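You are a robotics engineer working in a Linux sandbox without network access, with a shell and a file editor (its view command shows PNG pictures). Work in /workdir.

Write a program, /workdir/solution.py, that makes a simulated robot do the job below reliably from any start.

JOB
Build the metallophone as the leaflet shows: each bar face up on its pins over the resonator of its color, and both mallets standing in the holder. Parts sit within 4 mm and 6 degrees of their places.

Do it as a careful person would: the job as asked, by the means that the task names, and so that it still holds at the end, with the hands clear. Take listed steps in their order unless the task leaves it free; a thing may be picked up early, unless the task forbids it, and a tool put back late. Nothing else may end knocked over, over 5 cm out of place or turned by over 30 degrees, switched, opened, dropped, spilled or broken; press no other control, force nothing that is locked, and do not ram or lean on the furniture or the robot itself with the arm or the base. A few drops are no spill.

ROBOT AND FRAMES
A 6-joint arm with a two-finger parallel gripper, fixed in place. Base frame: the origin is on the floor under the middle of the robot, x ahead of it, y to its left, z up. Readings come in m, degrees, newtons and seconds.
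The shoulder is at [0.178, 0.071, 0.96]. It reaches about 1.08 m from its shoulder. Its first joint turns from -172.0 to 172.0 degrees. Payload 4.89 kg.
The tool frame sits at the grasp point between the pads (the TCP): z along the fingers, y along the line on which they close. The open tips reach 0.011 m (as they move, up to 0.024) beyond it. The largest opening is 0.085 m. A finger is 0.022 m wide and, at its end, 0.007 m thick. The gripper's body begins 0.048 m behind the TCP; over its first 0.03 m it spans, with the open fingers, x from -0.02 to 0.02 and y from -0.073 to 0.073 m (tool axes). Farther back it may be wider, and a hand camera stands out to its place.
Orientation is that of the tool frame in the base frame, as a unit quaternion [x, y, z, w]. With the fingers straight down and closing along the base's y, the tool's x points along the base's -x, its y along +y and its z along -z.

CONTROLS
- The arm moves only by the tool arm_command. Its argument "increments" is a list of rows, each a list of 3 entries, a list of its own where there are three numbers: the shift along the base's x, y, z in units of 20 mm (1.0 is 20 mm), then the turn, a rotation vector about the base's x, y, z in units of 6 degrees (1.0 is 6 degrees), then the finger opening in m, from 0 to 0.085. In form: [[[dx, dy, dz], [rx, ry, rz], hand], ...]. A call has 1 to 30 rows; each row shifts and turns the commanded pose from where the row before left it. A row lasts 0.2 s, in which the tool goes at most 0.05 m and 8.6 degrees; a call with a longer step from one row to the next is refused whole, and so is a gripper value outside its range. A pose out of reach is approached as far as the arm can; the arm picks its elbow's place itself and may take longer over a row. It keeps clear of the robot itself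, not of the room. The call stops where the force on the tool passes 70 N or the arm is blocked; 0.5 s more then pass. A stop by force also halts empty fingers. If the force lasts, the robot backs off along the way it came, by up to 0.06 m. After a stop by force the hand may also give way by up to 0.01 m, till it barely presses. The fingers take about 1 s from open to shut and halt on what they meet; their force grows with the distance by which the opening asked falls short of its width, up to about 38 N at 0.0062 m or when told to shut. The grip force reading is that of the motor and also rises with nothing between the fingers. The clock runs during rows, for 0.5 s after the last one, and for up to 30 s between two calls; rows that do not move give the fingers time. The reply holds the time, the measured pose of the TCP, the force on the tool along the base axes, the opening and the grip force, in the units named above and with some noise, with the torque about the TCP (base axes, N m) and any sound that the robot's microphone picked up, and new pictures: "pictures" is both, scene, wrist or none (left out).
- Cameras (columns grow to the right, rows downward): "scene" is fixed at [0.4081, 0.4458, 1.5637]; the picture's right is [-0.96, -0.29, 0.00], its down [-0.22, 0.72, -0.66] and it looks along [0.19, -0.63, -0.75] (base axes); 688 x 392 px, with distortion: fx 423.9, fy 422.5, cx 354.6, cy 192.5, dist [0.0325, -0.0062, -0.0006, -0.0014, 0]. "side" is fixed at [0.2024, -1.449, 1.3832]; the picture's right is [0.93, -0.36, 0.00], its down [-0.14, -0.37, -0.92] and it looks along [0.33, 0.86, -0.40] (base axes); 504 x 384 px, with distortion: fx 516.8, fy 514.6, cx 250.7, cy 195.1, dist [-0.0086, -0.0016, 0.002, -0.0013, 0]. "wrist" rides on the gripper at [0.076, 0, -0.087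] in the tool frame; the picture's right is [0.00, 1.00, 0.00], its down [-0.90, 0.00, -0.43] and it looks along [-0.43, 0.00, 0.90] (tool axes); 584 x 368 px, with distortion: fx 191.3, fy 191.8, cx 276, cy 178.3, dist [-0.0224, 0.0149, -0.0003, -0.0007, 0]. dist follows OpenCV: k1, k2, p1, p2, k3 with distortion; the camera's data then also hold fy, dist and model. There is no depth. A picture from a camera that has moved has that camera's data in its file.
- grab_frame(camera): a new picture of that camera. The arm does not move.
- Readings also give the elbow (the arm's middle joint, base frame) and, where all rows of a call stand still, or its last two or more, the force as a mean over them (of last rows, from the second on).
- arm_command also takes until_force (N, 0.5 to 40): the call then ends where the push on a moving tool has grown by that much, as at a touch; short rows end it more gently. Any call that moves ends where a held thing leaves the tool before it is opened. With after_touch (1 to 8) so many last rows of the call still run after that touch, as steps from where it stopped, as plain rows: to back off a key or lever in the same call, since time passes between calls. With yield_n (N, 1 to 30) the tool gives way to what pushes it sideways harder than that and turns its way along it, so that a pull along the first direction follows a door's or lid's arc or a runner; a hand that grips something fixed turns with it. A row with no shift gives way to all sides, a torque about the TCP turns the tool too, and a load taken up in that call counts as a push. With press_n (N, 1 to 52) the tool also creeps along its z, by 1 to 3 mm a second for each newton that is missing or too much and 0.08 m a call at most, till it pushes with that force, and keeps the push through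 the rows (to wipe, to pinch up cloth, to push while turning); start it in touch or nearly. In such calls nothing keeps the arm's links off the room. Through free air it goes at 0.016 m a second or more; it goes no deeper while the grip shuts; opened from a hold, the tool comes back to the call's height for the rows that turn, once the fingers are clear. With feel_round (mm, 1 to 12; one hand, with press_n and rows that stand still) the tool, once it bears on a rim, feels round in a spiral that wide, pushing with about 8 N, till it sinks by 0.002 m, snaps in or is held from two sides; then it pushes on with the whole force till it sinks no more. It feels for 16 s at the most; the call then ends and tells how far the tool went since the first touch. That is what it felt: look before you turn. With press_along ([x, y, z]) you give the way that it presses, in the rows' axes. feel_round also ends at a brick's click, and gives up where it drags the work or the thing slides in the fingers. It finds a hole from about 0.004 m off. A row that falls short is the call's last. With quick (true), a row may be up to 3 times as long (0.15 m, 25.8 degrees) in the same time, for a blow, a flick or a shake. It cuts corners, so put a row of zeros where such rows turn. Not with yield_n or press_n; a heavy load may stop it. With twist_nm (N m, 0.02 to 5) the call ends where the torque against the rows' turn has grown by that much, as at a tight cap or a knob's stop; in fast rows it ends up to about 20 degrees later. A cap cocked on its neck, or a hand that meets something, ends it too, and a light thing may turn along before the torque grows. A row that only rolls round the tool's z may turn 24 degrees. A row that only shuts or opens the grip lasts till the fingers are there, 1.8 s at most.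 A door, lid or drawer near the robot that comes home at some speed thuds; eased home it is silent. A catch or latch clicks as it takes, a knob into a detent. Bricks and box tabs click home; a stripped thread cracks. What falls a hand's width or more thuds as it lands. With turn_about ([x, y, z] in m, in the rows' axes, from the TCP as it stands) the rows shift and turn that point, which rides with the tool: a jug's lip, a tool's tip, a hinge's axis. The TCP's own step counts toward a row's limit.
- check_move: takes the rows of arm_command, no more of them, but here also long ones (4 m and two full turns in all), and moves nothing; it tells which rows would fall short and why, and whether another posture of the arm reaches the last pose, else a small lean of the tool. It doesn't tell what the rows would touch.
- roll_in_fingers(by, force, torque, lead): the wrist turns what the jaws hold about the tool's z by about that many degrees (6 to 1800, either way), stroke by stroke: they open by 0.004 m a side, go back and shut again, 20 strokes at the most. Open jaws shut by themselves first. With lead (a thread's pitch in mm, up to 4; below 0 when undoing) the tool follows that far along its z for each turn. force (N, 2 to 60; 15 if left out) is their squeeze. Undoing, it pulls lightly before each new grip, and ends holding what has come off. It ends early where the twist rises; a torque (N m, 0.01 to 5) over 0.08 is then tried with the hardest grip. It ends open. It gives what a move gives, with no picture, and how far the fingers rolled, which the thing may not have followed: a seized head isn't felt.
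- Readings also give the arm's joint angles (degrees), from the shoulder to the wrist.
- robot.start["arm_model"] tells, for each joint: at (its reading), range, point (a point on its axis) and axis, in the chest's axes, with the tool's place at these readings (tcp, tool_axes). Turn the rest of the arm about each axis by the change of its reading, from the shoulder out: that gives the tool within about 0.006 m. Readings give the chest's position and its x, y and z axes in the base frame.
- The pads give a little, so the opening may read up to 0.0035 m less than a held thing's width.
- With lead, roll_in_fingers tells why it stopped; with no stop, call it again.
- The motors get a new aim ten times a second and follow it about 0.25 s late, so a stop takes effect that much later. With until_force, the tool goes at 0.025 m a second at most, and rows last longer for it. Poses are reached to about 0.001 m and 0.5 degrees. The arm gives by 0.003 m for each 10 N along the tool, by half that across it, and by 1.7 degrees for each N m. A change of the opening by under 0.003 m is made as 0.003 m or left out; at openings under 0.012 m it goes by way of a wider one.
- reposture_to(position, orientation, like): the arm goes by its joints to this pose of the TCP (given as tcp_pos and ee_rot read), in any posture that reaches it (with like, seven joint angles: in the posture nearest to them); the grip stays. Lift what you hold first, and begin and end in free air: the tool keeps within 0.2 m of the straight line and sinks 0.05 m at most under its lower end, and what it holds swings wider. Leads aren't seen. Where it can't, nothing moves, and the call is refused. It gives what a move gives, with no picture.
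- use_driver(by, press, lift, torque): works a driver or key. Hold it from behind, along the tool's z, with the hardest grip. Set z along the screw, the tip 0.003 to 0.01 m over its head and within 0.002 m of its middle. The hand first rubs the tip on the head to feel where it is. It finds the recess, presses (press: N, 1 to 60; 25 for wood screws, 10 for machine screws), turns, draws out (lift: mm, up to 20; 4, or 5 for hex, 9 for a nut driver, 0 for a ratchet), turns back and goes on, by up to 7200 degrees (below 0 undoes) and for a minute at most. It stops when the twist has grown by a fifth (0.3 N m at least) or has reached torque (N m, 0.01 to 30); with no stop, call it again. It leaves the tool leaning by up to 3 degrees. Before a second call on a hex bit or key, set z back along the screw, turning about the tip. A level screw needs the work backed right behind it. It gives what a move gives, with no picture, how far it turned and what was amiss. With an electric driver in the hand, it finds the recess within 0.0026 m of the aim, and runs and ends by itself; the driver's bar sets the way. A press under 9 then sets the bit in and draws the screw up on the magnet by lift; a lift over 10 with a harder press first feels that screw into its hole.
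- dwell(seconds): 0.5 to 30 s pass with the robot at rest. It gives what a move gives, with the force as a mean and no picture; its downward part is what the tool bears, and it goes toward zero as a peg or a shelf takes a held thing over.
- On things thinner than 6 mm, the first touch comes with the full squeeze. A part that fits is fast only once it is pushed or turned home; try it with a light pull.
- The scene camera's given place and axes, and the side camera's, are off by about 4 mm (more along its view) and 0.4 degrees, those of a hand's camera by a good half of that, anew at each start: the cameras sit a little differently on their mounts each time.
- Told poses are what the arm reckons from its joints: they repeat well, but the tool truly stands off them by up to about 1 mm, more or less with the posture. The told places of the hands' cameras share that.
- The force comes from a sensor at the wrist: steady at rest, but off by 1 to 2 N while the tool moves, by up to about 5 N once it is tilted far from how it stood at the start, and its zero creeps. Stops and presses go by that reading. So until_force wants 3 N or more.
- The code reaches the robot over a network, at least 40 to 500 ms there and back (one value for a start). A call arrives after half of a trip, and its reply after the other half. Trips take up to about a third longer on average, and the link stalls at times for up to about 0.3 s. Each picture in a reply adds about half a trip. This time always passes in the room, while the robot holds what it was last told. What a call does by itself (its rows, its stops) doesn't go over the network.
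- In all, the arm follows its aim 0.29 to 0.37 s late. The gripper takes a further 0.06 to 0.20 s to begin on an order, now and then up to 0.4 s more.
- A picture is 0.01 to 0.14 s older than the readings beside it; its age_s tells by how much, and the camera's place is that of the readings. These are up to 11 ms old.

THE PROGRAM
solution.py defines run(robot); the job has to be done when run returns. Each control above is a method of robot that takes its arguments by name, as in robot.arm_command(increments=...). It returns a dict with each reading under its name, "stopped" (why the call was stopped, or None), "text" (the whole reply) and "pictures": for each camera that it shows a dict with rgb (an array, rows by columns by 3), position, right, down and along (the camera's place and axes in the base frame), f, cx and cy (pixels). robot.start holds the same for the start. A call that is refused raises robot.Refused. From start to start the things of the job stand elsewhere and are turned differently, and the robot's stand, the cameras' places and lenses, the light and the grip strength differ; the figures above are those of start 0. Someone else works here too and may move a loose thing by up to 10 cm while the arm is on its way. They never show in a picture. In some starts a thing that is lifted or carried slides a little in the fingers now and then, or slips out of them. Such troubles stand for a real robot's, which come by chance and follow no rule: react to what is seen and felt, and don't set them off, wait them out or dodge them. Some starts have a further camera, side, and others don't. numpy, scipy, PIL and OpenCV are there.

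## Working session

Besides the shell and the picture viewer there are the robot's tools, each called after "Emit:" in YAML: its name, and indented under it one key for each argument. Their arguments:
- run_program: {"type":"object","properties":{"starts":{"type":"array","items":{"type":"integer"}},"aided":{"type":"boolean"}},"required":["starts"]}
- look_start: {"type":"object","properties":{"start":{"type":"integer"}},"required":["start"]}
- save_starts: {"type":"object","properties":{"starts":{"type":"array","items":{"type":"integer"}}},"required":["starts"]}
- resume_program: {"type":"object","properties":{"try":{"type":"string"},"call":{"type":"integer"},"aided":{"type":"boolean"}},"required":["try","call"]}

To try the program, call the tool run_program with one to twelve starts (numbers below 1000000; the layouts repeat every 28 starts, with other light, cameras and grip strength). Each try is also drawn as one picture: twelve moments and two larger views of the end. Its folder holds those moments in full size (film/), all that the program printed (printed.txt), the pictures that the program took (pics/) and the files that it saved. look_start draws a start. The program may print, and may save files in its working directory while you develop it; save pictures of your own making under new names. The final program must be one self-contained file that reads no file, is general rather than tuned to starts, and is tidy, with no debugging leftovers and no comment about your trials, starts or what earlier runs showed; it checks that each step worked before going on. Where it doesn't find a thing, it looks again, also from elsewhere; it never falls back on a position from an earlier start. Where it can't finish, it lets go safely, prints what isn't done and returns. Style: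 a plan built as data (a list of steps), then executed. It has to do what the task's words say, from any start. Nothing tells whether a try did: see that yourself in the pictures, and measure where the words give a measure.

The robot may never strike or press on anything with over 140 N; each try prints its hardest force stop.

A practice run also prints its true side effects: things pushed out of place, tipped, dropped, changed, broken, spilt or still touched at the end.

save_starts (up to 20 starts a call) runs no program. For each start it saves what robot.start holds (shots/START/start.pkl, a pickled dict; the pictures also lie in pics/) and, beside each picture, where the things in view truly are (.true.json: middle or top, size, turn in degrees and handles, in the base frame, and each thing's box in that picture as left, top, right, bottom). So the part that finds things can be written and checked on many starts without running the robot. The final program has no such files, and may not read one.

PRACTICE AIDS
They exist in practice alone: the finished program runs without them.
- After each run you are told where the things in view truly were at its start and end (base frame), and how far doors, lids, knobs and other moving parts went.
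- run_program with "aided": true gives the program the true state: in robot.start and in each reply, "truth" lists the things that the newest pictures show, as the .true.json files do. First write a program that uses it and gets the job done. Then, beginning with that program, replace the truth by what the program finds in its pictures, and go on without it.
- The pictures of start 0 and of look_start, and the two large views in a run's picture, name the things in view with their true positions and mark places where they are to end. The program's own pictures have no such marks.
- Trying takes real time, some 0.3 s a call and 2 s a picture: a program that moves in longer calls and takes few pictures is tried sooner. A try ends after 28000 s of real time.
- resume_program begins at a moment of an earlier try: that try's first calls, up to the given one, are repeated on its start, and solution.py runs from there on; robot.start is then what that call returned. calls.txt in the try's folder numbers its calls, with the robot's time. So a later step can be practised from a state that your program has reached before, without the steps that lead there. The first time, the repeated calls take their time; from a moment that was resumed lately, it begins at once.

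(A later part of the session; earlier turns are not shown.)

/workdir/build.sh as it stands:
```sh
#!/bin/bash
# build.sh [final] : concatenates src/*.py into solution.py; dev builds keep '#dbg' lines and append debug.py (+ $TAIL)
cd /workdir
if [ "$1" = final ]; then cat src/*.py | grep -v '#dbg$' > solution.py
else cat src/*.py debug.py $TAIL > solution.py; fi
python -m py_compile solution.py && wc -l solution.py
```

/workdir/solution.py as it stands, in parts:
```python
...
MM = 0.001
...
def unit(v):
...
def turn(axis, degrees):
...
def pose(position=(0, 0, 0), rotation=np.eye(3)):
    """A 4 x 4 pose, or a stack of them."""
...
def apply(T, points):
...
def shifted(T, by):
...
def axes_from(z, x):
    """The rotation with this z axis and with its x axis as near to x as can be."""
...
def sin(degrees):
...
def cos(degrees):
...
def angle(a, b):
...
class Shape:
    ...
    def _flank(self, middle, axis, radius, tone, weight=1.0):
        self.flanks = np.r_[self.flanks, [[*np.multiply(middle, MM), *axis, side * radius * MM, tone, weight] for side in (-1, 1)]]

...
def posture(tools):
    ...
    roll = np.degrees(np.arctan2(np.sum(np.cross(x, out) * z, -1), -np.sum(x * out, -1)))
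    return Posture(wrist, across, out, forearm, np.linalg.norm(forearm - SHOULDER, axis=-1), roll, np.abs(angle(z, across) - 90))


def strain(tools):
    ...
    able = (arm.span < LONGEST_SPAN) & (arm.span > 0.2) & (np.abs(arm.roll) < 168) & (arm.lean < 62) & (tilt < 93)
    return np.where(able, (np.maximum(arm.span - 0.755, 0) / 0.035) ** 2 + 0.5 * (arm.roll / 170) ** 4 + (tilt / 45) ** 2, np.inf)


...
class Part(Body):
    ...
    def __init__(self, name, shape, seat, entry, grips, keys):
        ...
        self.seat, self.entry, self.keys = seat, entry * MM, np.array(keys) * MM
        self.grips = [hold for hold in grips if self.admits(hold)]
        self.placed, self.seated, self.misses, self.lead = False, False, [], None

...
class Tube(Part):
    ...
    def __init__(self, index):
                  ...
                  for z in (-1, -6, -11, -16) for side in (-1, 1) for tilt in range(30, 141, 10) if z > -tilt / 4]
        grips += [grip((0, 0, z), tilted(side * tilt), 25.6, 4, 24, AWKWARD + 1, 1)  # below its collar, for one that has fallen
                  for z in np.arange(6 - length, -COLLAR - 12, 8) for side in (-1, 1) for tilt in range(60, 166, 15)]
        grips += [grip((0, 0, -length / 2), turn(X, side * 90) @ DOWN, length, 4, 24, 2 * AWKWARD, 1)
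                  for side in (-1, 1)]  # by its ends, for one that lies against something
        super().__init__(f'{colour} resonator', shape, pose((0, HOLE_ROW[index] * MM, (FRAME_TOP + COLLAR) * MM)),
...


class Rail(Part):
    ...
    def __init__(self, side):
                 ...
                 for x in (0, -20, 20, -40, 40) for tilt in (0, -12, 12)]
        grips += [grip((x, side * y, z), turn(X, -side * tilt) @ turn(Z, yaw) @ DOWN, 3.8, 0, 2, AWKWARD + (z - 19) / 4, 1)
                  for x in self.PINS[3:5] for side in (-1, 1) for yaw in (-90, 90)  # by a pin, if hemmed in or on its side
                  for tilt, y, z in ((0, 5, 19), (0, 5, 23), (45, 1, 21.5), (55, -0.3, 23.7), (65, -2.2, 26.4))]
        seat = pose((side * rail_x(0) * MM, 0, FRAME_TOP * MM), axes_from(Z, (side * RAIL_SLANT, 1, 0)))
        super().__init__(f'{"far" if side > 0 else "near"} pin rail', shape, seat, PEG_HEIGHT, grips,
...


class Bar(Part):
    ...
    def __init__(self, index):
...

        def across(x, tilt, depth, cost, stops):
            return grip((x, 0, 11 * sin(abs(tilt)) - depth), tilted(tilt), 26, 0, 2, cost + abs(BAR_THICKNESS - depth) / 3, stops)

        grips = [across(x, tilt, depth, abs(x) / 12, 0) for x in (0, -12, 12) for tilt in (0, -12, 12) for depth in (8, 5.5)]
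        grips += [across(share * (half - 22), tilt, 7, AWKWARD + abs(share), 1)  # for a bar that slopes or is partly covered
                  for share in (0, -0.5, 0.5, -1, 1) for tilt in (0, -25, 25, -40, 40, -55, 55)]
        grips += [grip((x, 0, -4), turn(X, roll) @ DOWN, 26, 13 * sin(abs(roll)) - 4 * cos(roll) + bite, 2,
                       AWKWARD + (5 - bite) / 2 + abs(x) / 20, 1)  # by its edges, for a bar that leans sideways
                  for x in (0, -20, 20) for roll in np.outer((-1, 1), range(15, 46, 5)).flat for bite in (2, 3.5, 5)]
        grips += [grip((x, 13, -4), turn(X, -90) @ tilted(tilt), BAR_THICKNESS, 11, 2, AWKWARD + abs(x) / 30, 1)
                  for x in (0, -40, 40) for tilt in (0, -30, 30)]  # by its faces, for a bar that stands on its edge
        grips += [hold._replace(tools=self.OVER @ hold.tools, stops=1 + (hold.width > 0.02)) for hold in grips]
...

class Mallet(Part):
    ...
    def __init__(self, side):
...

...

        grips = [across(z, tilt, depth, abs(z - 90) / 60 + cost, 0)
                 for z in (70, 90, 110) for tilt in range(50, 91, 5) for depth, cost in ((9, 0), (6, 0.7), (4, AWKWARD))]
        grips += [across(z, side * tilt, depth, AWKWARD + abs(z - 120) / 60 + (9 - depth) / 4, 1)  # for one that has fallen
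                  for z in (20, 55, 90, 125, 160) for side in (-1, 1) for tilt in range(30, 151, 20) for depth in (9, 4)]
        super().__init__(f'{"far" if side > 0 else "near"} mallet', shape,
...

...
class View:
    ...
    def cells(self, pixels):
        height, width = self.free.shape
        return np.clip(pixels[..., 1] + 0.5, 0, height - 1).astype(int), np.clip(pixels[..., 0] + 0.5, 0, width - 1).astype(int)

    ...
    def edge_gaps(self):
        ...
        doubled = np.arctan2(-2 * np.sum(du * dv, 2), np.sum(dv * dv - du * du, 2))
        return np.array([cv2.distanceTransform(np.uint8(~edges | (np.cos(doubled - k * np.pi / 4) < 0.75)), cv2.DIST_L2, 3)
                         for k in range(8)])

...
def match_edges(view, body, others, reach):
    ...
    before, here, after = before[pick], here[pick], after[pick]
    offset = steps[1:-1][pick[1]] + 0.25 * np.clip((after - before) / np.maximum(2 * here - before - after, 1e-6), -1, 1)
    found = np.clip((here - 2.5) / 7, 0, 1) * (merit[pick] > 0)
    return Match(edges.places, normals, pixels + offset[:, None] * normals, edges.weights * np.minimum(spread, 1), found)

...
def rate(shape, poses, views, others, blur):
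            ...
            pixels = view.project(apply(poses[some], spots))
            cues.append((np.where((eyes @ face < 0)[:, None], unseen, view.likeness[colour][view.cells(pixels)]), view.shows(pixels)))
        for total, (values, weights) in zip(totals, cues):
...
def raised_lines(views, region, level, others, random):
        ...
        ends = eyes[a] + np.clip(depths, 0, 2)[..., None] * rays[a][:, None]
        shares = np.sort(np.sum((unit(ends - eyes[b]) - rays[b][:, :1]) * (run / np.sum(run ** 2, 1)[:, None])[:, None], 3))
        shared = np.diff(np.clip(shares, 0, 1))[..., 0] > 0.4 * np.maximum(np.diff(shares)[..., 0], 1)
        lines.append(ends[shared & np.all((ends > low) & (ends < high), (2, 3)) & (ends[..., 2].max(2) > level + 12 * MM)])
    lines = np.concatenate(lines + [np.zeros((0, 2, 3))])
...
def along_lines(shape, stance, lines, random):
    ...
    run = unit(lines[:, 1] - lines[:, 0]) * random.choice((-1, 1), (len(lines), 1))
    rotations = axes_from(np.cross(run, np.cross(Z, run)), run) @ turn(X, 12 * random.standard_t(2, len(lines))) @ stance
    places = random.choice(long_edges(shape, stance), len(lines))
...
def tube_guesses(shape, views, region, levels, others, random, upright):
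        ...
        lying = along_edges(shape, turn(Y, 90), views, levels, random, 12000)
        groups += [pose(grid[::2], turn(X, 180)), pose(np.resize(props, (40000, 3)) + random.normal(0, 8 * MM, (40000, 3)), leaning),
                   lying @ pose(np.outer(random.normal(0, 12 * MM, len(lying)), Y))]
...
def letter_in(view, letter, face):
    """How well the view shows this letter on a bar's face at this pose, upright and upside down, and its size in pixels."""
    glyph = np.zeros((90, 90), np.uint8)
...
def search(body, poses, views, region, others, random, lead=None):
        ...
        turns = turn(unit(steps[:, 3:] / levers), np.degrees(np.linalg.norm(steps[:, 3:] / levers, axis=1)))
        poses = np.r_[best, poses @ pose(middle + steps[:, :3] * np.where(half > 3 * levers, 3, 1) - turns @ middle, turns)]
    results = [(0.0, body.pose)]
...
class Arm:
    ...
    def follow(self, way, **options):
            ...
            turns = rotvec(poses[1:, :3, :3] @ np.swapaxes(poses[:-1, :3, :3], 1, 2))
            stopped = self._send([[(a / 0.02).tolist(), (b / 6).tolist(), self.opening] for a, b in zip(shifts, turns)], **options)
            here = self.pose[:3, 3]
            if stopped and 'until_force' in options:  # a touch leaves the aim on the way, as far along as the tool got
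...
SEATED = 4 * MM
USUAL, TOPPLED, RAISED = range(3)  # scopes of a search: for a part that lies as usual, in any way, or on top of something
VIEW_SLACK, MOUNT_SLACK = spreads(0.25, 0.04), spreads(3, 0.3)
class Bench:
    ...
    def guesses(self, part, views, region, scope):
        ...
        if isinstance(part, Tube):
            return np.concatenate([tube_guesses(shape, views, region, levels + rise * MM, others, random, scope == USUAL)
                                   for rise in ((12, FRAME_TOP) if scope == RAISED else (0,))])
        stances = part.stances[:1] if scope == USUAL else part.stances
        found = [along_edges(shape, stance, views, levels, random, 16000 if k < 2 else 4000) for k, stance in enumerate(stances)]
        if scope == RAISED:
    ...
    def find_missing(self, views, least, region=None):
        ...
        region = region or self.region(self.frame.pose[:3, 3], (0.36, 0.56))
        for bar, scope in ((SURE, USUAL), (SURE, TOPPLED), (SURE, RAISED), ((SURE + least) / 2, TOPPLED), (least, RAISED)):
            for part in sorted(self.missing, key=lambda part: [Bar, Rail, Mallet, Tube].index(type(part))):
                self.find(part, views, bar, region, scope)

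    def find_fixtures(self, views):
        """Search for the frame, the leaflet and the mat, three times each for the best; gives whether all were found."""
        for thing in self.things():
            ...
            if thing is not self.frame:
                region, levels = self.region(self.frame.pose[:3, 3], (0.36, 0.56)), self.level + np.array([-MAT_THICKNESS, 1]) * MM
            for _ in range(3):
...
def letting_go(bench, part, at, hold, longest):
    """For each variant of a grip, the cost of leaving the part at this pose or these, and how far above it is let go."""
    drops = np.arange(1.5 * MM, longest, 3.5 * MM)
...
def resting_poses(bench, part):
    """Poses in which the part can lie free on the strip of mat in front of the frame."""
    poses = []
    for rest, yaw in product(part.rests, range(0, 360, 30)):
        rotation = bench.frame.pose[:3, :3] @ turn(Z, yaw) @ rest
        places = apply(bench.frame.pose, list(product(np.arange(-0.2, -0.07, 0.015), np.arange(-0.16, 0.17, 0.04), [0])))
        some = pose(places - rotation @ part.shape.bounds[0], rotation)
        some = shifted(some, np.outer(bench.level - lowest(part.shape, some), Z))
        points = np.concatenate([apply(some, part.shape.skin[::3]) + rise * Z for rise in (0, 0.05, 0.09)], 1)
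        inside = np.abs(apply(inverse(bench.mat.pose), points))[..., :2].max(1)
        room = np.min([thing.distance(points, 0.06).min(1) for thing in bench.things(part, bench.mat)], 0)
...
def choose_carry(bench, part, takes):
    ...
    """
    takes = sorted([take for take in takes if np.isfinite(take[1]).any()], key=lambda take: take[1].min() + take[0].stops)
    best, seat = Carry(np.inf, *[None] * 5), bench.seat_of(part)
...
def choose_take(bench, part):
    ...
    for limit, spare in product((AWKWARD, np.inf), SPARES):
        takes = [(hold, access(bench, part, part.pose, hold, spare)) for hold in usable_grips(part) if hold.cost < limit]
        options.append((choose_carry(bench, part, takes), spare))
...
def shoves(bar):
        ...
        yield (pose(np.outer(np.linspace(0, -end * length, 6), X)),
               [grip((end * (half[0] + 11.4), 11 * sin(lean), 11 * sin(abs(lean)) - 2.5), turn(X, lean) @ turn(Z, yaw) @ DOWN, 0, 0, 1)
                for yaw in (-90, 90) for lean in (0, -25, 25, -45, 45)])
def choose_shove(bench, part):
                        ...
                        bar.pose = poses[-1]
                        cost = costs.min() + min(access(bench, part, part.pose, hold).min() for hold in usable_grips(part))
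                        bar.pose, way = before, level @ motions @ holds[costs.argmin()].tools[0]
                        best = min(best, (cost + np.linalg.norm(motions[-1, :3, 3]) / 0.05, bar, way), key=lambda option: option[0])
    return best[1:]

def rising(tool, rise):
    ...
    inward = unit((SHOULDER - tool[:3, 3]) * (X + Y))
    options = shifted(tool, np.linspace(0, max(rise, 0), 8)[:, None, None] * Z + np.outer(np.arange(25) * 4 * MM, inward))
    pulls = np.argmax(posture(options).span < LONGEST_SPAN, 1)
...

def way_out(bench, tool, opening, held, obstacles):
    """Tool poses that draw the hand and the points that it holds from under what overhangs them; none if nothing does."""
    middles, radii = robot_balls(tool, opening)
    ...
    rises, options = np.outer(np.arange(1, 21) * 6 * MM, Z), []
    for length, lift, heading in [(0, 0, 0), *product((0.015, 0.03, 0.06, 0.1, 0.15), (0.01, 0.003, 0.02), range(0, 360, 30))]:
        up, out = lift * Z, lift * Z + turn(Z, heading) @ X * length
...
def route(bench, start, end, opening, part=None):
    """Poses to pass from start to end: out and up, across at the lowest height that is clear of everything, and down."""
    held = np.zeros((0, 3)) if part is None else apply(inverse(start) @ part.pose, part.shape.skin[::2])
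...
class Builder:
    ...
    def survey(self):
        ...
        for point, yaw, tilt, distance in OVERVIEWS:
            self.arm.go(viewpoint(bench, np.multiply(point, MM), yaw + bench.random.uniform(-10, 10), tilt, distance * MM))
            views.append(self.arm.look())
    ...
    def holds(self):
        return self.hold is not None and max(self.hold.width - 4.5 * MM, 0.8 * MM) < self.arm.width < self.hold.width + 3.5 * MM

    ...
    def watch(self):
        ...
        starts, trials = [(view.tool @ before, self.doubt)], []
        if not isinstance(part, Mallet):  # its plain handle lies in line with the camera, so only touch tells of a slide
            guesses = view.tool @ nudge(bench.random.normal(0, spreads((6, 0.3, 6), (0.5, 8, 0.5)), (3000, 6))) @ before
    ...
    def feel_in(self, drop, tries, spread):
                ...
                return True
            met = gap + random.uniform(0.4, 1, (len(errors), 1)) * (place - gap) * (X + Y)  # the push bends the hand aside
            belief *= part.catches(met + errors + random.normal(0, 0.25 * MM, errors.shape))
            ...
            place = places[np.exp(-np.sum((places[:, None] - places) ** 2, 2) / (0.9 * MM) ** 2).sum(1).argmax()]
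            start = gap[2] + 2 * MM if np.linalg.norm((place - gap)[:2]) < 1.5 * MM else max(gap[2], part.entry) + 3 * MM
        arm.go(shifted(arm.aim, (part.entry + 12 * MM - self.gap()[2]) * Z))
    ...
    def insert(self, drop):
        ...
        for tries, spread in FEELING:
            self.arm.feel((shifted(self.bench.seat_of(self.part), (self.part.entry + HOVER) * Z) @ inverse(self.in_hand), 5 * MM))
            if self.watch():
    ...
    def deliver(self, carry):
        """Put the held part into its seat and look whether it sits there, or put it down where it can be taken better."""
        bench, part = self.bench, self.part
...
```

```bash
cd /workdir && cp solution.py v/before_wrap.py && rm -rf v/src_031 && cp -r src v/src_031 && python3 - <<'E'
import glob
files={f:open(f).read() for f in glob.glob('src/*.py')}
def rep(a,b):
    hits=[f for f in files if a in files[f]]
    assert len(hits)==1 and files[hits[0]].count(a)==1,(a,hits)
    files[hits[0]]=files[hits[0]].replace(a,b)
def wrap(a,at,indent):
    """break the line holding a before `at`"""
    assert a.count(at)>=1,(a,at)
    k=a.index(at); rep(a,a[:k].rstrip()+'\n'+' '*indent+a[k:])
wrap("tone, weight] for side in (-1, 1)]]","for side",42)
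wrap("np.linalg.norm(forearm - SHOULDER, axis=-1), roll, np.abs(angle(z, across) - 90))","np.abs(angle",19)
rep("""    return np.where(able, (np.maximum(arm.span - 0.755, 0) / 0.035) ** 2 + 0.5 * (arm.roll / 170) ** 4 + (tilt / 45) ** 2, np.inf)""",
"""    cost = (np.maximum(arm.span - 0.755, 0) / 0.035) ** 2 + 0.5 * (arm.roll / 170) ** 4 + (tilt / 45) ** 2
    return np.where(able, cost, np.inf)""")
rep("  # below its collar, for one that has fallen","  # below its collar, if it has fallen")
rep("""        grips += [grip((x, side * y, z), turn(X, -side * tilt) @ turn(Z, yaw) @ DOWN, 3.8, 0, 2, AWKWARD + (z - 19) / 4, 1)
                  for x in self.PINS[3:5] for side in (-1, 1) for yaw in (-90, 90)  # by a pin, if hemmed in or on its side
""","""        grips += [grip((x, side * y, z), turn(X, -side * tilt) @ turn(Z, yaw) @ DOWN, 3.8, 0, 2,
                       AWKWARD + (z - 19) / 4, 1)  # by a pin, if it is hemmed in or lies on its side
                  for x in self.PINS[3:5] for side in (-1, 1) for yaw in (-90, 90)
""")
wrap("tilted(tilt), 26, 0, 2, cost + abs(BAR_THICKNESS - depth) / 3, stops)","cost + abs",24)
wrap("abs(x) / 12, 0) for x in (0, -12, 12) for tilt","for x",17)
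rep("  # for a bar that slopes or is partly covered","  # if it slopes or is partly covered")
rep("  # by its edges, for a bar that leans sideways","  # by its edges, if it leans sideways")
rep("  # by its faces, for a bar that stands on its edge","  # by its faces, if it stands on its edge")
rep("  # by its ends, for one that lies against something","  # by its ends, if it lies against something")
wrap("for tilt in range(50, 91, 5) for depth, cost","for depth",17)
rep("(9 - depth) / 4, 1)  # for one that has fallen","(9 - depth) / 4, 1)  # if it has fallen")
wrap("for tilt in range(30, 151, 20) for depth in (9, 4)]","for depth",18)
rep("""        return np.clip(pixels[..., 1] + 0.5, 0, height - 1).astype(int), np.clip(pixels[..., 0] + 0.5, 0, width - 1).astype(int)""",
"""        return (np.clip(pixels[..., 1] + 0.5, 0, height - 1).astype(int),
                np.clip(pixels[..., 0] + 0.5, 0, width - 1).astype(int))""")
rep("""        return np.array([cv2.distanceTransform(np.uint8(~edges | (np.cos(doubled - k * np.pi / 4) < 0.75)), cv2.DIST_L2, 3)
                         for k in range(8)])""",
"""        blanks = [np.uint8(~edges | (np.cos(doubled - k * np.pi / 4) < 0.75)) for k in range(8)]
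        return np.array([cv2.distanceTransform(blank, cv2.DIST_L2, 3) for blank in blanks])""")
rep("""    offset = steps[1:-1][pick[1]] + 0.25 * np.clip((after - before) / np.maximum(2 * here - before - after, 1e-6), -1, 1)
""","""    peak = np.clip((after - before) / np.maximum(2 * here - before - after, 1e-6), -1, 1)
    targets = pixels + (steps[1:-1][pick[1]] + 0.25 * peak)[:, None] * normals
""")
rep("normals, pixels + offset[:, None] * normals, edges.weights","normals, targets, edges.weights")
rep("""            cues.append((np.where((eyes @ face < 0)[:, None], unseen, view.likeness[colour][view.cells(pixels)]), view.shows(pixels)))""",
"""            likeness = np.where((eyes @ face < 0)[:, None], unseen, view.likeness[colour][view.cells(pixels)])
            cues.append((likeness, view.shows(pixels)))""")
rep("""        shares = np.sort(np.sum((unit(ends - eyes[b]) - rays[b][:, :1]) * (run / np.sum(run ** 2, 1)[:, None])[:, None], 3))""",
"""        ruler = run / np.sum(run ** 2, 1)[:, None]
        shares = np.sort(np.sum((unit(ends - eyes[b]) - rays[b][:, :1]) * ruler[:, None], 3))""")
rep("""        lines.append(ends[shared & np.all((ends > low) & (ends < high), (2, 3)) & (ends[..., 2].max(2) > level + 12 * MM)])""",
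"""        inside = np.all((ends > low) & (ends < high), (2, 3))
        lines.append(ends[shared & inside & (ends[..., 2].max(2) > level + 12 * MM)])""")
rep("""    rotations = axes_from(np.cross(run, np.cross(Z, run)), run) @ turn(X, 12 * random.standard_t(2, len(lines))) @ stance""",
"""    rolls = turn(X, 12 * random.standard_t(2, len(lines)))
    rotations = axes_from(np.cross(run, np.cross(Z, run)), run) @ rolls @ stance""")
wrap("turn(X, 180)), pose(np.resize(props","pose(np.resize",19)
rep("How well the view shows this letter on a bar's face at this pose, upright and upside down, and its size in pixels.",
    "How well the view shows this letter on a bar's face at this pose, upright and upside down, and how large.")
rep("""        poses = np.r_[best, poses @ pose(middle + steps[:, :3] * np.where(half > 3 * levers, 3, 1) - turns @ middle, turns)]""",
"""        shifts = steps[:, :3] * np.where(half > 3 * levers, 3, 1)
        poses = np.r_[best, poses @ pose(middle + shifts - turns @ middle, turns)]""")
rep("""            stopped = self._send([[(a / 0.02).tolist(), (b / 6).tolist(), self.opening] for a, b in zip(shifts, turns)], **options)
            here = self.pose[:3, 3]""",
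"""            rows = [[(a / 0.02).tolist(), (b / 6).tolist(), self.opening] for a, b in zip(shifts, turns)]
            stopped = self._send(rows, **options)
            here = self.pose[:3, 3]""")
rep("  # scopes of a search: for a part that lies as usual, in any way, or on top of something","  # scopes of a search: for a part that lies as usual, in any way, or on something")
rep("""            return np.concatenate([tube_guesses(shape, views, region, levels + rise * MM, others, random, scope == USUAL)
                                   for rise in ((12, FRAME_TOP) if scope == RAISED else (0,))])""",
"""            rises = (12 * MM, FRAME_TOP * MM) if scope == RAISED else (0,)
            return np.concatenate([tube_guesses(shape, views, region, levels + rise, others, random, scope == USUAL)
                                   for rise in rises])""")
wrap("16000 if k < 2 else 4000) for k, stance","for k",17)
rep("""        for bar, scope in ((SURE, USUAL), (SURE, TOPPLED), (SURE, RAISED), ((SURE + least) / 2, TOPPLED), (least, RAISED)):""",
"""        rounds = (SURE, USUAL), (SURE, TOPPLED), (SURE, RAISED), ((SURE + least) / 2, TOPPLED), (least, RAISED)
        for needed, scope in rounds:""")
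rep("self.find(part, views, bar, region, scope)","self.find(part, views, needed, region, scope)")
rep("Search for the frame, the leaflet and the mat, three times each for the best; gives whether all were found.",
    "Search for the frame, the leaflet and the mat, three times each; gives whether all were found.")
rep("""                region, levels = self.region(self.frame.pose[:3, 3], (0.36, 0.56)), self.level + np.array([-MAT_THICKNESS, 1]) * MM""",
"""                region = self.region(self.frame.pose[:3, 3], (0.36, 0.56))
                levels = self.level + np.array([-MAT_THICKNESS, 1]) * MM""")
rep("For each variant of a grip, the cost of leaving the part at this pose or these, and how far above it is let go.",
    "For each variant of a grip, the cost of leaving the part at this pose or these, and from how far above.")
rep("""    poses = []
    for rest, yaw in product(part.rests, range(0, 360, 30)):
        rotation = bench.frame.pose[:3, :3] @ turn(Z, yaw) @ rest
        places = apply(bench.frame.pose, list(product(np.arange(-0.2, -0.07, 0.015), np.arange(-0.16, 0.17, 0.04), [0])))
""","""    places = apply(bench.frame.pose, list(product(np.arange(-0.2, -0.07, 0.015), np.arange(-0.16, 0.17, 0.04), [0])))
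    poses = []
    for rest, yaw in product(part.rests, range(0, 360, 30)):
        rotation = bench.frame.pose[:3, :3] @ turn(Z, yaw) @ rest
""")
wrap("np.isfinite(take[1]).any()], key=lambda take","key=",19)
wrap("part.pose, hold, spare)) for hold in usable_grips(part) if","for hold",17)
wrap("11 * sin(abs(lean)) - 2.5), turn(X, lean) @ turn(Z, yaw) @ DOWN, 0, 0, 1)","turn(X, lean)",21)
rep("""                        cost = costs.min() + min(access(bench, part, part.pose, hold).min() for hold in usable_grips(part))
                        bar.pose, way = before, level @ motions @ holds[costs.argmin()].tools[0]
                        best = min(best, (cost + np.linalg.norm(motions[-1, :3, 3]) / 0.05, bar, way), key=lambda option: option[0])
""","""                        onward = min(access(bench, part, part.pose, hold).min() for hold in usable_grips(part))
                        cost = costs.min() + onward + np.linalg.norm(motions[-1, :3, 3]) / 0.05
                        bar.pose, way = before, level @ motions @ holds[costs.argmin()].tools[0]
                        best = min(best, (cost, bar, way), key=lambda option: option[0])
""")
rep("""    options = shifted(tool, np.linspace(0, max(rise, 0), 8)[:, None, None] * Z + np.outer(np.arange(25) * 4 * MM, inward))""",
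"""    rises = np.linspace(0, max(rise, 0), 8)[:, None, None] * Z
    options = shifted(tool, rises + np.outer(np.arange(25) * 4 * MM, inward))""")
rep("Tool poses that draw the hand and the points that it holds from under what overhangs them; none if nothing does.",
    "Tool poses that draw the hand and the points that it holds from under what overhangs them, if anything does.")
rep("def way_out(bench, tool,","def way_out(tool,"); rep("way_out(bench, tool,","way_out(tool,")
rep("""    for length, lift, heading in [(0, 0, 0), *product((0.015, 0.03, 0.06, 0.1, 0.15), (0.01, 0.003, 0.02), range(0, 360, 30))]:""",
"""    moves = product((0.015, 0.03, 0.06, 0.1, 0.15), (0.01, 0.003, 0.02), range(0, 360, 30))
    for length, lift, heading in [(0, 0, 0), *moves]:""")
rep("Poses to pass from start to end: out and up, across at the lowest height that is clear of everything, and down.",
    "Poses to pass from start to end: out and up, across at the lowest height that is clear of all, and down.")
rep("""            self.arm.go(viewpoint(bench, np.multiply(point, MM), yaw + bench.random.uniform(-10, 10), tilt, distance * MM))""",
"""            yaw += bench.random.uniform(-10, 10)
            self.arm.go(viewpoint(bench, np.multiply(point, MM), yaw, tilt, distance * MM))""")
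rep("""        return self.hold is not None and max(self.hold.width - 4.5 * MM, 0.8 * MM) < self.arm.width < self.hold.width + 3.5 * MM""",
"""        hold = self.hold
        return hold is not None and max(hold.width - 4.5 * MM, 0.8 * MM) < self.arm.width < hold.width + 3.5 * MM""")
rep("  # its plain handle lies in line with the camera, so only touch tells of a slide","  # its plain handle is in line with the camera: only touch tells of a slide")
rep("  # the push bends the hand aside","  # the hand bends aside")
rep("""            start = gap[2] + 2 * MM if np.linalg.norm((place - gap)[:2]) < 1.5 * MM else max(gap[2], part.entry) + 3 * MM""",
"""            near = np.linalg.norm((place - gap)[:2]) < 1.5 * MM
            start = gap[2] + 2 * MM if near else max(gap[2], part.entry) + 3 * MM""")
rep("""            self.arm.feel((shifted(self.bench.seat_of(self.part), (self.part.entry + HOVER) * Z) @ inverse(self.in_hand), 5 * MM))""",
"""            above = shifted(self.bench.seat_of(self.part), (self.part.entry + HOVER) * Z)
            self.arm.feel((above @ inverse(self.in_hand), 5 * MM))""")
rep("Put the held part into its seat and look whether it sits there, or put it down where it can be taken better.",
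    "Put the held part into its seat and look whether it sits there, or put it down to be taken better.")
for f,s in files.items(): open(f,'w').write(s)
E
./build.sh final; awk 'length>120 {print FNR": "length": "$0}' solution.py
python3 - <<'E'
import ast,difflib
a=ast.unparse(ast.parse(open('/workdir/v/before_wrap.py').read())).splitlines()
b=ast.unparse(ast.parse(open('/workdir/solution.py').read())).splitlines()
for l in difflib.unified_diff(a,b,lineterm='',n=0):
    if l[0] in '+-' and '"""' not in l: print(l[:210])
E
```

```text
1917 solution.py
481: 121:         grips += [grip((0, 0, z), tilted(side * tilt), 25.6, 4, 24, AWKWARD + 1, 1)  # below its collar, if it has fallen
--- 
+++ 
-    return np.where(able, (np.maximum(arm.span - 0.755, 0) / 0.035) ** 2 + 0.5 * (arm.roll / 170) ** 4 + (tilt / 45) ** 2, np.inf)
+    cost = (np.maximum(arm.span - 0.755, 0) / 0.035) ** 2 + 0.5 * (arm.roll / 170) ** 4 + (tilt / 45) ** 2
+    return np.where(able, cost, np.inf)
-        return np.array([cv2.distanceTransform(np.uint8(~edges | (np.cos(doubled - k * np.pi / 4) < 0.75)), cv2.DIST_L2, 3) for k in range(8)])
+        blanks = [np.uint8(~edges | (np.cos(doubled - k * np.pi / 4) < 0.75)) for k in range(8)]
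+        return np.array([cv2.distanceTransform(blank, cv2.DIST_L2, 3) for blank in blanks])
-    offset = steps[1:-1][pick[1]] + 0.25 * np.clip((after - before) / np.maximum(2 * here - before - after, 1e-06), -1, 1)
+    peak = np.clip((after - before) / np.maximum(2 * here - before - after, 1e-06), -1, 1)
+    targets = pixels + (steps[1:-1][pick[1]] + 0.25 * peak)[:, None] * normals
-    return Match(edges.places, normals, pixels + offset[:, None] * normals, edges.weights * np.minimum(spread, 1), found)
+    return Match(edges.places, normals, targets, edges.weights * np.minimum(spread, 1), found)
-            cues.append((np.where((eyes @ face < 0)[:, None], unseen, view.likeness[colour][view.cells(pixels)]), view.shows(pixels)))
+            likeness = np.where((eyes @ face < 0)[:, None], unseen, view.likeness[colour][view.cells(pixels)])
+            cues.append((likeness, view.shows(pixels)))
-        shares = np.sort(np.sum((unit(ends - eyes[b]) - rays[b][:, :1]) * (run / np.sum(run ** 2, 1)[:, None])[:, None], 3))
+        ruler = run / np.sum(run ** 2, 1)[:, None]
+        shares = np.sort(np.sum((unit(ends - eyes[b]) - rays[b][:, :1]) * ruler[:, None], 3))
-        lines.append(ends[shared & np.all((ends > low) & (ends < high), (2, 3)) & (ends[..., 2].max(2) > level + 12 * MM)])
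+        inside = np.all((ends > low) & (ends < high), (2, 3))
+        lines.append(ends[shared & inside & (ends[..., 2].max(2) > level + 12 * MM)])
-    rotations = axes_from(np.cross(run, np.cross(Z, run)), run) @ turn(X, 12 * random.standard_t(2, len(lines))) @ stance
+    rolls = turn(X, 12 * random.standard_t(2, len(lines)))
+    rotations = axes_from(np.cross(run, np.cross(Z, run)), run) @ rolls @ stance
-        poses = np.r_[best, poses @ pose(middle + steps[:, :3] * np.where(half > 3 * levers, 3, 1) - turns @ middle, turns)]
+        shifts = steps[:, :3] * np.where(half > 3 * levers, 3, 1)
+        poses = np.r_[best, poses @ pose(middle + shifts - turns @ middle, turns)]
-            stopped = self._send([[(a / 0.02).tolist(), (b / 6).tolist(), self.opening] for a, b in zip(shifts, turns)], **options)
+            rows = [[(a / 0.02).tolist(), (b / 6).tolist(), self.opening] for a, b in zip(shifts, turns)]
+            stopped = self._send(rows, **options)
-            return np.concatenate([tube_guesses(shape, views, region, levels + rise * MM, others, random, scope == USUAL) for rise in ((12, FRAME_TOP) if scope == RAISED else (0,))])
+            rises = (12 * MM, FRAME_TOP * MM) if scope == RAISED else (0,)
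+            return np.concatenate([tube_guesses(shape, views, region, levels + rise, others, random, scope == USUAL) for rise in rises])
-        for bar, scope in ((SURE, USUAL), (SURE, TOPPLED), (SURE, RAISED), ((SURE + least) / 2, TOPPLED), (least, RAISED)):
+        rounds = ((SURE, USUAL), (SURE, TOPPLED), (SURE, RAISED), ((SURE + least) / 2, TOPPLED), (least, RAISED))
+        for needed, scope in rounds:
-                self.find(part, views, bar, region, scope)
+                self.find(part, views, needed, region, scope)
-                region, levels = (self.region(self.frame.pose[:3, 3], (0.36, 0.56)), self.level + np.array([-MAT_THICKNESS, 1]) * MM)
+                region = self.region(self.frame.pose[:3, 3], (0.36, 0.56))
+                levels = self.level + np.array([-MAT_THICKNESS, 1]) * MM
+    places = apply(bench.frame.pose, list(product(np.arange(-0.2, -0.07, 0.015), np.arange(-0.16, 0.17, 0.04), [0])))
-        places = apply(bench.frame.pose, list(product(np.arange(-0.2, -0.07, 0.015), np.arange(-0.16, 0.17, 0.04), [0])))
-                        cost = costs.min() + min((access(bench, part, part.pose, hold).min() for hold in usable_grips(part)))
+                        onward = min((access(bench, part, part.pose, hold).min() for hold in usable_grips(part)))
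+                        cost = costs.min() + onward + np.linalg.norm(motions[-1, :3, 3]) / 0.05
-                        best = min(best, (cost + np.linalg.norm(motions[-1, :3, 3]) / 0.05, bar, way), key=lambda option: option[0])
+                        best = min(best, (cost, bar, way), key=lambda option: option[0])
-    options = shifted(tool, np.linspace(0, max(rise, 0), 8)[:, None, None] * Z + np.outer(np.arange(25) * 4 * MM, inward))
+    rises = np.linspace(0, max(rise, 0), 8)[:, None, None] * Z
+    options = shifted(tool, rises + np.outer(np.arange(25) * 4 * MM, inward))
-def way_out(bench, tool, opening, held, obstacles):
+def way_out(tool, opening, held, obstacles):
-    for length, lift, heading in [(0, 0, 0), *product((0.015, 0.03, 0.06, 0.1, 0.15), (0.01, 0.003, 0.02), range(0, 360, 30))]:
+    moves = product((0.015, 0.03, 0.06, 0.1, 0.15), (0.01, 0.003, 0.02), range(0, 360, 30))
+    for length, lift, heading in [(0, 0, 0), *moves]:
-    leave, arrive = ([tool] + way_out(bench, tool, opening, held, obstacles) for tool in (start, end))
+    leave, arrive = ([tool] + way_out(tool, opening, held, obstacles) for tool in (start, end))
-            self.arm.go(viewpoint(bench, np.multiply(point, MM), yaw + bench.random.uniform(-10, 10), tilt, distance * MM))
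+            yaw += bench.random.uniform(-10, 10)
+            self.arm.go(viewpoint(bench, np.multiply(point, MM), yaw, tilt, distance * MM))
-        return self.hold is not None and max(self.hold.width - 4.5 * MM, 0.8 * MM) < self.arm.width < self.hold.width + 3.5 * MM
+        hold = self.hold
+        return hold is not None and max(hold.width - 4.5 * MM, 0.8 * MM) < self.arm.width < hold.width + 3.5 * MM
-            start = gap[2] + 2 * MM if np.linalg.norm((place - gap)[:2]) < 1.5 * MM else max(gap[2], part.entry) + 3 * MM
+            near = np.linalg.norm((place - gap)[:2]) < 1.5 * MM
+            start = gap[2] + 2 * MM if near else max(gap[2], part.entry) + 3 * MM
-            self.arm.feel((shifted(self.bench.seat_of(self.part), (self.part.entry + HOVER) * Z) @ inverse(self.in_hand), 5 * MM))
+            above = shifted(self.bench.seat_of(self.part), (self.part.entry + HOVER) * Z)
+            self.arm.feel((above @ inverse(self.in_hand), 5 * MM))
```

```bash
cd /workdir && sed -i 's/# below its collar, if it has fallen/# by its body, if it has fallen/' src/c_parts.py && ./build.sh final && awk 'length>120' solution.py | wc -l && grep -c dbg solution.py; cp solution.py v/final_032.py; python3 -c "print([n%28 for n in (1009,2025,3006,4017,5003,6018)])"
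```

```text
1917 solution.py
0
0
[1, 9, 10, 13, 19, 26]
```

Emit:
run_program:
  starts: [1009,2025,3006,4017,5003,6018]

```text
start 1009: the program ran to its end; ended at 813 s after 293 calls; force stops 0; side effects: none; picture: runs/032_start1009/film.png
truly, at the start (base frame, m): pin rail middle [0.56, -0.27, 0.765], turned -90.0 degrees; pin rail middle [0.615, -0.27, 0.765], turned -90.0 degrees; low c tone bar middle [0.718, 0.06, 0.76], turned -90.0 degrees; red resonator middle [0.727, -0.611, 0.788], turned 0.0 degrees; d tone bar middle [0.55, 0.06, 0.76], turned -90.0 degrees; orange resonator middle [0.668, -0.626, 0.784], turned -90.0 degrees; e tone bar middle [0.83, 0.06, 0.76], turned -90.0 degrees; yellow resonator middle [0.728, -0.686, 0.78], turned -90.0 degrees; f tone bar middle [0.606, 0.06, 0.76], turned -90.0 degrees; green resonator middle [0.538, -0.511, 0.778], turned 86.0 degrees; g tone bar middle [0.524, -0.661, 0.757], turned -73.0 degrees; blue resonator middle [0.668, -0.686, 0.775], turned -90.0 degrees; a tone bar middle [0.774, 0.06, 0.76], turned -90.0 degrees; purple resonator middle [0.656, -0.5, 0.772], turned -86.0 degrees; b tone bar middle [0.662, 0.06, 0.76], turned -90.0 degrees; pink resonator middle [0.668, -0.566, 0.769], turned -90.0 degrees
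truly, at the end (base frame, m): pin rail middle [0.704, -0.252, 0.841], turned -87.0 degrees; pin rail middle [0.797, -0.252, 0.841], turned -93.0 degrees; low c tone bar middle [0.75, -0.113, 0.846], turned 0.0 degrees; red resonator middle [0.75, -0.111, 0.798], turned 33.0 degrees; d tone bar middle [0.75, -0.151, 0.846], turned 0.0 degrees; orange resonator middle [0.75, -0.152, 0.802], turned -89.0 degrees; e tone bar middle [0.75, -0.191, 0.846], turned 0.0 degrees; yellow resonator middle [0.751, -0.192, 0.806], turned -127.0 degrees; f tone bar middle [0.75, -0.232, 0.846], turned 0.0 degrees; green resonator middle [0.751, -0.232, 0.808], turned 120.0 degrees; g tone bar middle [0.75, -0.272, 0.846], turned 0.0 degrees; blue resonator middle [0.75, -0.272, 0.811], turned -124.0 degrees; a tone bar middle [0.75, -0.312, 0.846], turned 0.0 degrees; purple resonator middle [0.75, -0.312, 0.814], turned -80.0 degrees; b tone bar middle [0.75, -0.352, 0.846], turned 0.0 degrees; pink resonator middle [0.75, -0.352, 0.817], turned -79.0 degrees
The metallophone is built.

start 2025: the program ran to its end; ended at 890 s after 308 calls; force stops 0; side effects: none; picture: runs/032_start2025/film.png
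truly, at the start (base frame, m): pin rail middle [0.66, -0.12, 0.765], turned -90.0 degrees; pin rail middle [0.715, -0.12, 0.765], turned -90.0 degrees; low c tone bar middle [0.818, 0.21, 0.76], turned -90.0 degrees; red resonator middle [0.957, -0.17, 0.788], turned 92.0 degrees; d tone bar middle [0.65, 0.21, 0.76], turned -90.0 degrees; orange resonator middle [0.768, -0.476, 0.784], turned -90.0 degrees; e tone bar middle [0.93, 0.21, 0.76], turned -90.0 degrees; yellow resonator middle [0.828, -0.536, 0.78], turned -90.0 degrees; f tone bar middle [0.706, 0.21, 0.76], turned -90.0 degrees; green resonator middle [0.768, -0.356, 0.778], turned -90.0 degrees; g tone bar middle [0.666, -0.402, 0.759], turned 90.0 degrees; blue resonator middle [0.768, -0.536, 0.775], turned -90.0 degrees; a tone bar middle [0.874, 0.21, 0.76], turned -90.0 degrees; purple resonator middle [0.828, -0.476, 0.772], turned -90.0 degrees; b tone bar middle [0.762, 0.21, 0.76], turned -90.0 degrees; pink resonator middle [0.71, -0.549, 0.769], turned -89.0 degrees
truly, at the end (base frame, m): pin rail middle [0.804, -0.102, 0.841], turned -87.0 degrees; pin rail middle [0.896, -0.103, 0.841], turned -93.0 degrees; low c tone bar middle [0.85, 0.038, 0.846], turned 0.0 degrees; red resonator middle [0.85, 0.038, 0.798], turned 101.0 degrees; d tone bar middle [0.85, -0.002, 0.846], turned 0.0 degrees; orange resonator middle [0.85, -0.002, 0.802], turned -58.0 degrees; e tone bar middle [0.85, -0.042, 0.846], turned 0.0 degrees; yellow resonator middle [0.85, -0.043, 0.806], turned -125.0 degrees; f tone bar middle [0.85, -0.082, 0.846], turned 0.0 degrees; green resonator middle [0.85, -0.082, 0.808], turned -71.0 degrees; g tone bar middle [0.849, -0.122, 0.846], turned 0.0 degrees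; blue resonator middle [0.85, -0.122, 0.811], turned -131.0 degrees; a tone bar middle [0.849, -0.162, 0.846], turned 0.0 degrees; purple resonator middle [0.85, -0.162, 0.814], turned -106.0 degrees; b tone bar middle [0.85, -0.202, 0.846], turned 0.0 degrees; pink resonator middle [0.85, -0.202, 0.817], turned -78.0 degrees
The metallophone is built.

start 3006: the program ran to its end; ended at 809 s after 316 calls; force stops 0; side effects: none; picture: runs/032_start3006/film.png
truly, at the start (base frame, m): pin rail middle [0.616, -0.12, 0.765], turned -82.0 degrees; pin rail middle [0.715, -0.12, 0.765], turned -90.0 degrees; low c tone bar middle [0.818, 0.21, 0.76], turned -90.0 degrees; red resonator middle [0.822, -0.429, 0.788], turned 95.0 degrees; d tone bar middle [0.65, 0.21, 0.76], turned -90.0 degrees; orange resonator middle [0.768, -0.476, 0.784], turned -90.0 degrees; e tone bar middle [0.93, 0.21, 0.76], turned -90.0 degrees; yellow resonator middle [0.828, -0.536, 0.78], turned -90.0 degrees; f tone bar middle [0.706, 0.21, 0.76], turned -90.0 degrees; green resonator middle [0.838, -0.355, 0.778], turned 117.0 degrees; g tone bar middle [0.65, -0.45, 0.76], turned -90.0 degrees; blue resonator middle [0.768, -0.536, 0.775], turned -90.0 degrees; a tone bar middle [0.874, 0.21, 0.76], turned -90.0 degrees; purple resonator middle [0.828, -0.476, 0.772], turned -90.0 degrees; b tone bar middle [0.762, 0.21, 0.76], turned -90.0 degrees; pink resonator middle [0.663, -0.335, 0.769], turned -5.0 degrees
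truly, at the end (base frame, m): pin rail middle [0.804, -0.102, 0.841], turned -86.0 degrees; pin rail middle [0.896, -0.102, 0.841], turned -93.0 degrees; low c tone bar middle [0.85, 0.038, 0.846], turned 0.0 degrees; red resonator middle [0.85, 0.038, 0.798], turned 123.0 degrees; d tone bar middle [0.85, -0.003, 0.846], turned 0.0 degrees; orange resonator middle [0.85, -0.003, 0.802], turned -72.0 degrees; e tone bar middle [0.85, -0.043, 0.846], turned 0.0 degrees; yellow resonator middle [0.85, -0.043, 0.806], turned -130.0 degrees; f tone bar middle [0.85, -0.083, 0.846], turned 0.0 degrees; green resonator middle [0.85, -0.082, 0.808], turned 116.0 degrees; g tone bar middle [0.849, -0.122, 0.846], turned 0.0 degrees; blue resonator middle [0.85, -0.122, 0.811], turned -109.0 degrees; a tone bar middle [0.85, -0.161, 0.846], turned 0.0 degrees; purple resonator middle [0.849, -0.163, 0.814], turned -109.0 degrees; b tone bar middle [0.85, -0.202, 0.846], turned 0.0 degrees; pink resonator middle [0.85, -0.203, 0.817], turned -58.0 degrees
The metallophone is built.

start 4017: the program ran to its end; ended at 1682 s after 452 calls; force stops 0; side effects: none; picture: runs/032_start4017/film.png
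truly, at the start (base frame, m): pin rail middle [0.66, -0.17, 0.765], turned -90.0 degrees; pin rail middle [0.715, -0.17, 0.765], turned -90.0 degrees; low c tone bar middle [0.818, 0.16, 0.76], turned -90.0 degrees; red resonator middle [0.828, -0.466, 0.788], turned -90.0 degrees; d tone bar middle [0.65, 0.16, 0.76], turned -90.0 degrees; orange resonator middle [0.768, -0.526, 0.784], turned -90.0 degrees; e tone bar middle [0.93, 0.16, 0.76], turned -90.0 degrees; yellow resonator middle [0.828, -0.586, 0.78], turned -90.0 degrees; f tone bar middle [0.706, 0.16, 0.76], turned -90.0 degrees; green resonator middle [0.768, -0.406, 0.778], turned -90.0 degrees; g tone bar middle [0.65, -0.5, 0.76], turned -90.0 degrees; blue resonator middle [0.768, -0.586, 0.775], turned -90.0 degrees; a tone bar middle [0.874, 0.16, 0.76], turned -90.0 degrees; purple resonator middle [0.828, -0.526, 0.772], turned -90.0 degrees; b tone bar middle [0.762, 0.16, 0.76], turned -90.0 degrees; pink resonator middle [0.768, -0.466, 0.769], turned -90.0 degrees
truly, at the end (base frame, m): pin rail middle [0.66, -0.17, 0.765], turned -90.0 degrees; pin rail middle [0.715, -0.17, 0.765], turned -90.0 degrees; low c tone bar middle [0.818, 0.16, 0.76], turned -90.0 degrees; red resonator middle [0.844, -0.011, 0.798], turned -63.0 degrees; d tone bar middle [0.65, 0.16, 0.76], turned -90.0 degrees; orange resonator middle [0.845, -0.052, 0.802], turned -97.0 degrees; e tone bar middle [0.93, 0.16, 0.76], turned -90.0 degrees; yellow resonator middle [0.845, -0.092, 0.806], turned -146.0 degrees; f tone bar middle [0.706, 0.16, 0.76], turned -90.0 degrees; green resonator middle [0.846, -0.132, 0.808], turned -70.0 degrees; g tone bar middle [0.65, -0.5, 0.76], turned -90.0 degrees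; blue resonator middle [0.847, -0.171, 0.811], turned -128.0 degrees; a tone bar middle [0.874, 0.16, 0.76], turned -90.0 degrees; purple resonator middle [0.848, -0.211, 0.814], turned -144.0 degrees; b tone bar middle [0.762, 0.16, 0.76], turned -90.0 degrees; pink resonator middle [0.848, -0.251, 0.817], turned -71.0 degrees
Could not fit the white resonator: the fingers met something on their way to it. Not done: fit the white resonator, fit the far pin rail, fit the near pin rail, fit the low C bar, fit the D bar, fit the E bar, fit the F bar, fit the G bar, fit the A bar, fit the B bar, fit the high C bar, fit the far mallet, fit the near mallet, inspect the instrument.

start 5003: the program ran to its end; ended at 752 s after 311 calls; force stops 0; side effects: none; picture: runs/032_start5003/film.png
truly, at the start (base frame, m): pin rail middle [0.66, -0.12, 0.765], turned -90.0 degrees; pin rail middle [0.715, -0.12, 0.765], turned -90.0 degrees; low c tone bar middle [0.818, 0.21, 0.76], turned -90.0 degrees; red resonator middle [0.828, -0.416, 0.788], turned -90.0 degrees; d tone bar middle [0.65, 0.21, 0.76], turned -90.0 degrees; orange resonator middle [0.765, -0.459, 0.784], turned -61.0 degrees; e tone bar middle [0.93, 0.21, 0.76], turned -90.0 degrees; yellow resonator middle [0.837, -0.543, 0.78], turned -70.0 degrees; f tone bar middle [0.706, 0.21, 0.76], turned -90.0 degrees; green resonator middle [0.768, -0.356, 0.778], turned -90.0 degrees; g tone bar middle [0.616, -0.474, 0.751], turned -90.0 degrees; blue resonator middle [0.768, -0.536, 0.775], turned -90.0 degrees; a tone bar middle [0.874, 0.21, 0.76], turned -90.0 degrees; purple resonator middle [0.828, -0.476, 0.772], turned -90.0 degrees; b tone bar middle [0.762, 0.21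, 0.76], turned -90.0 degrees; pink resonator middle [0.705, -0.346, 0.769], turned -123.0 degrees
truly, at the end (base frame, m): pin rail middle [0.804, -0.102, 0.841], turned -87.0 degrees; pin rail middle [0.896, -0.102, 0.841], turned -93.0 degrees; low c tone bar middle [0.85, 0.037, 0.846], turned 0.0 degrees; red resonator middle [0.85, 0.038, 0.798], turned -48.0 degrees; d tone bar middle [0.85, -0.002, 0.846], turned 0.0 degrees; orange resonator middle [0.851, -0.003, 0.802], turned -33.0 degrees; e tone bar middle [0.85, -0.043, 0.846], turned 0.0 degrees; yellow resonator middle [0.849, -0.042, 0.806], turned -126.0 degrees; f tone bar middle [0.85, -0.083, 0.846], turned 0.0 degrees; green resonator middle [0.85, -0.083, 0.808], turned -79.0 degrees; g tone bar middle [0.849, -0.123, 0.846], turned 0.0 degrees; blue resonator middle [0.85, -0.122, 0.811], turned -121.0 degrees; a tone bar middle [0.85, -0.162, 0.846], turned 0.0 degrees; purple resonator middle [0.85, -0.163, 0.814], turned -121.0 degrees; b tone bar middle [0.851, -0.201, 0.846], turned 0.0 degrees; pink resonator middle [0.85, -0.202, 0.817], turned -116.0 degrees
The metallophone is built.

start 6018: the program ran to its end; ended at 778 s after 298 calls; force stops 0; side effects: none; picture: runs/032_start6018/film.png
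truly, at the start (base frame, m): pin rail middle [0.61, -0.22, 0.765], turned -90.0 degrees; pin rail middle [0.665, -0.22, 0.765], turned -90.0 degrees; low c tone bar middle [0.768, 0.11, 0.76], turned -90.0 degrees; red resonator middle [0.778, -0.516, 0.788], turned -90.0 degrees; d tone bar middle [0.6, 0.11, 0.76], turned -90.0 degrees; orange resonator middle [0.718, -0.576, 0.784], turned -90.0 degrees; e tone bar middle [0.88, 0.11, 0.76], turned -90.0 degrees; yellow resonator middle [0.768, -0.646, 0.78], turned -166.0 degrees; f tone bar middle [0.656, 0.11, 0.76], turned -90.0 degrees; green resonator middle [0.718, -0.456, 0.778], turned -90.0 degrees; g tone bar middle [0.589, -0.598, 0.759], turned -84.0 degrees; blue resonator middle [0.718, -0.636, 0.775], turned -90.0 degrees; a tone bar middle [0.824, 0.11, 0.76], turned -90.0 degrees; purple resonator middle [0.778, -0.576, 0.772], turned -90.0 degrees; b tone bar middle [0.712, 0.11, 0.76], turned -90.0 degrees; pink resonator middle [0.718, -0.516, 0.769], turned -90.0 degrees
truly, at the end (base frame, m): pin rail middle [0.754, -0.202, 0.841], turned -86.0 degrees; pin rail middle [0.846, -0.202, 0.841], turned -93.0 degrees; low c tone bar middle [0.799, -0.062, 0.846], turned 0.0 degrees; red resonator middle [0.8, -0.063, 0.798], turned -57.0 degrees; d tone bar middle [0.8, -0.103, 0.846], turned 0.0 degrees; orange resonator middle [0.8, -0.102, 0.802], turned -66.0 degrees; e tone bar middle [0.799, -0.142, 0.846], turned 0.0 degrees; yellow resonator middle [0.8, -0.143, 0.806], turned 141.0 degrees; f tone bar middle [0.799, -0.182, 0.846], turned 0.0 degrees; green resonator middle [0.8, -0.183, 0.808], turned -67.0 degrees; g tone bar middle [0.8, -0.222, 0.846], turned 0.0 degrees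; blue resonator middle [0.8, -0.222, 0.811], turned -109.0 degrees; a tone bar middle [0.8, -0.261, 0.846], turned 0.0 degrees; purple resonator middle [0.8, -0.262, 0.814], turned -131.0 degrees; b tone bar middle [0.799, -0.302, 0.846], turned 0.0 degrees; pink resonator middle [0.8, -0.302, 0.817], turned -79.0 degrees
The metallophone is built.
```

```bash
cd /workdir; ls runs/032_start4017 runs/032_start4017/pics | head -30; ls runs/032_start4017/pics | wc -l; wc -l runs/032_start4017/calls.txt; sed -n 125,200p runs/032_start4017/calls.txt | cut -c1-220
```

```text
runs/032_start4017:
calls.txt
film
film.png
pics
printed.txt
solution.py

runs/032_start4017/pics:
000_scene.json
000_scene.png
000_side.json
000_side.png
000_wrist.json
000_wrist.png
002_wrist.json
002_wrist.png
005_wrist.json
005_wrist.png
007_wrist.json
007_wrist.png
010_wrist.json
010_wrist.png
013_wrist.json
013_wrist.png
015_wrist.json
015_wrist.png
018_wrist.json
018_wrist.png
020_wrist.json
404
452 runs/032_start4017/calls.txt
125 387.6 s arm_command
126 389.2 s arm_command
127 390.4 s arm_command
128 391.4 s arm_command
129 395.6 s arm_command
130 396.6 s arm_command
131 400.1 s arm_command
132 401.9 s arm_command
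133 405.0 s arm_command
134 406.0 s arm_command
135 408.3 s arm_command
136 409.3 s arm_command
137 413.8 s arm_command
138 415.3 s arm_command
139 416.5 s arm_command
140 417.5 s arm_command
141 437.0 s arm_command
142 438.1 s arm_command
143 439.4 s arm_command
144 440.6 s arm_command
145 443.0 s arm_command
146 444.0 s arm_command
147 446.8 s arm_command
148 447.9 s arm_command
149 450.8 s arm_command
150 451.8 s arm_command
151 454.8 s arm_command
152 455.8 s arm_command
153 478.1 s arm_command
154 479.1 s arm_command
155 480.6 s arm_command
156 481.7 s arm_command
157 484.8 s arm_command
158 485.8 s arm_command
159 488.7 s arm_command
160 489.8 s arm_command
161 491.5 s arm_command
162 492.5 s arm_command
163 496.0 s arm_command
164 497.1 s arm_command
165 499.6 s arm_command
166 500.6 s arm_command
167 503.5 s arm_command
168 504.5 s arm_command
169 511.6 s arm_command
170 512.8 s arm_command
171 513.8 s arm_command
172 515.7 s arm_command
173 516.8 s arm_command
174 548.9 s arm_command
175 549.9 s arm_command
176 552.6 s arm_command
177 553.6 s arm_command
178 556.6 s arm_command
179 557.6 s arm_command
180 560.5 s arm_command
181 561.5 s arm_command
182 592.8 s arm_command
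183 594.1 s arm_command
184 600.3 s arm_command
185 601.3 s arm_command
186 604.2 s arm_command
187 605.3 s arm_command
188 608.2 s arm_command
189 609.2 s arm_command
190 612.1 s arm_command
191 613.2 s arm_command
192 634.8 s arm_command
193 635.8 s arm_command
194 637.3 s arm_command
195 638.3 s arm_command
196 641.5 s arm_command
197 642.5 s arm_command
198 645.4 s arm_command
199 646.4 s arm_command
200 648.2 s arm_command
```

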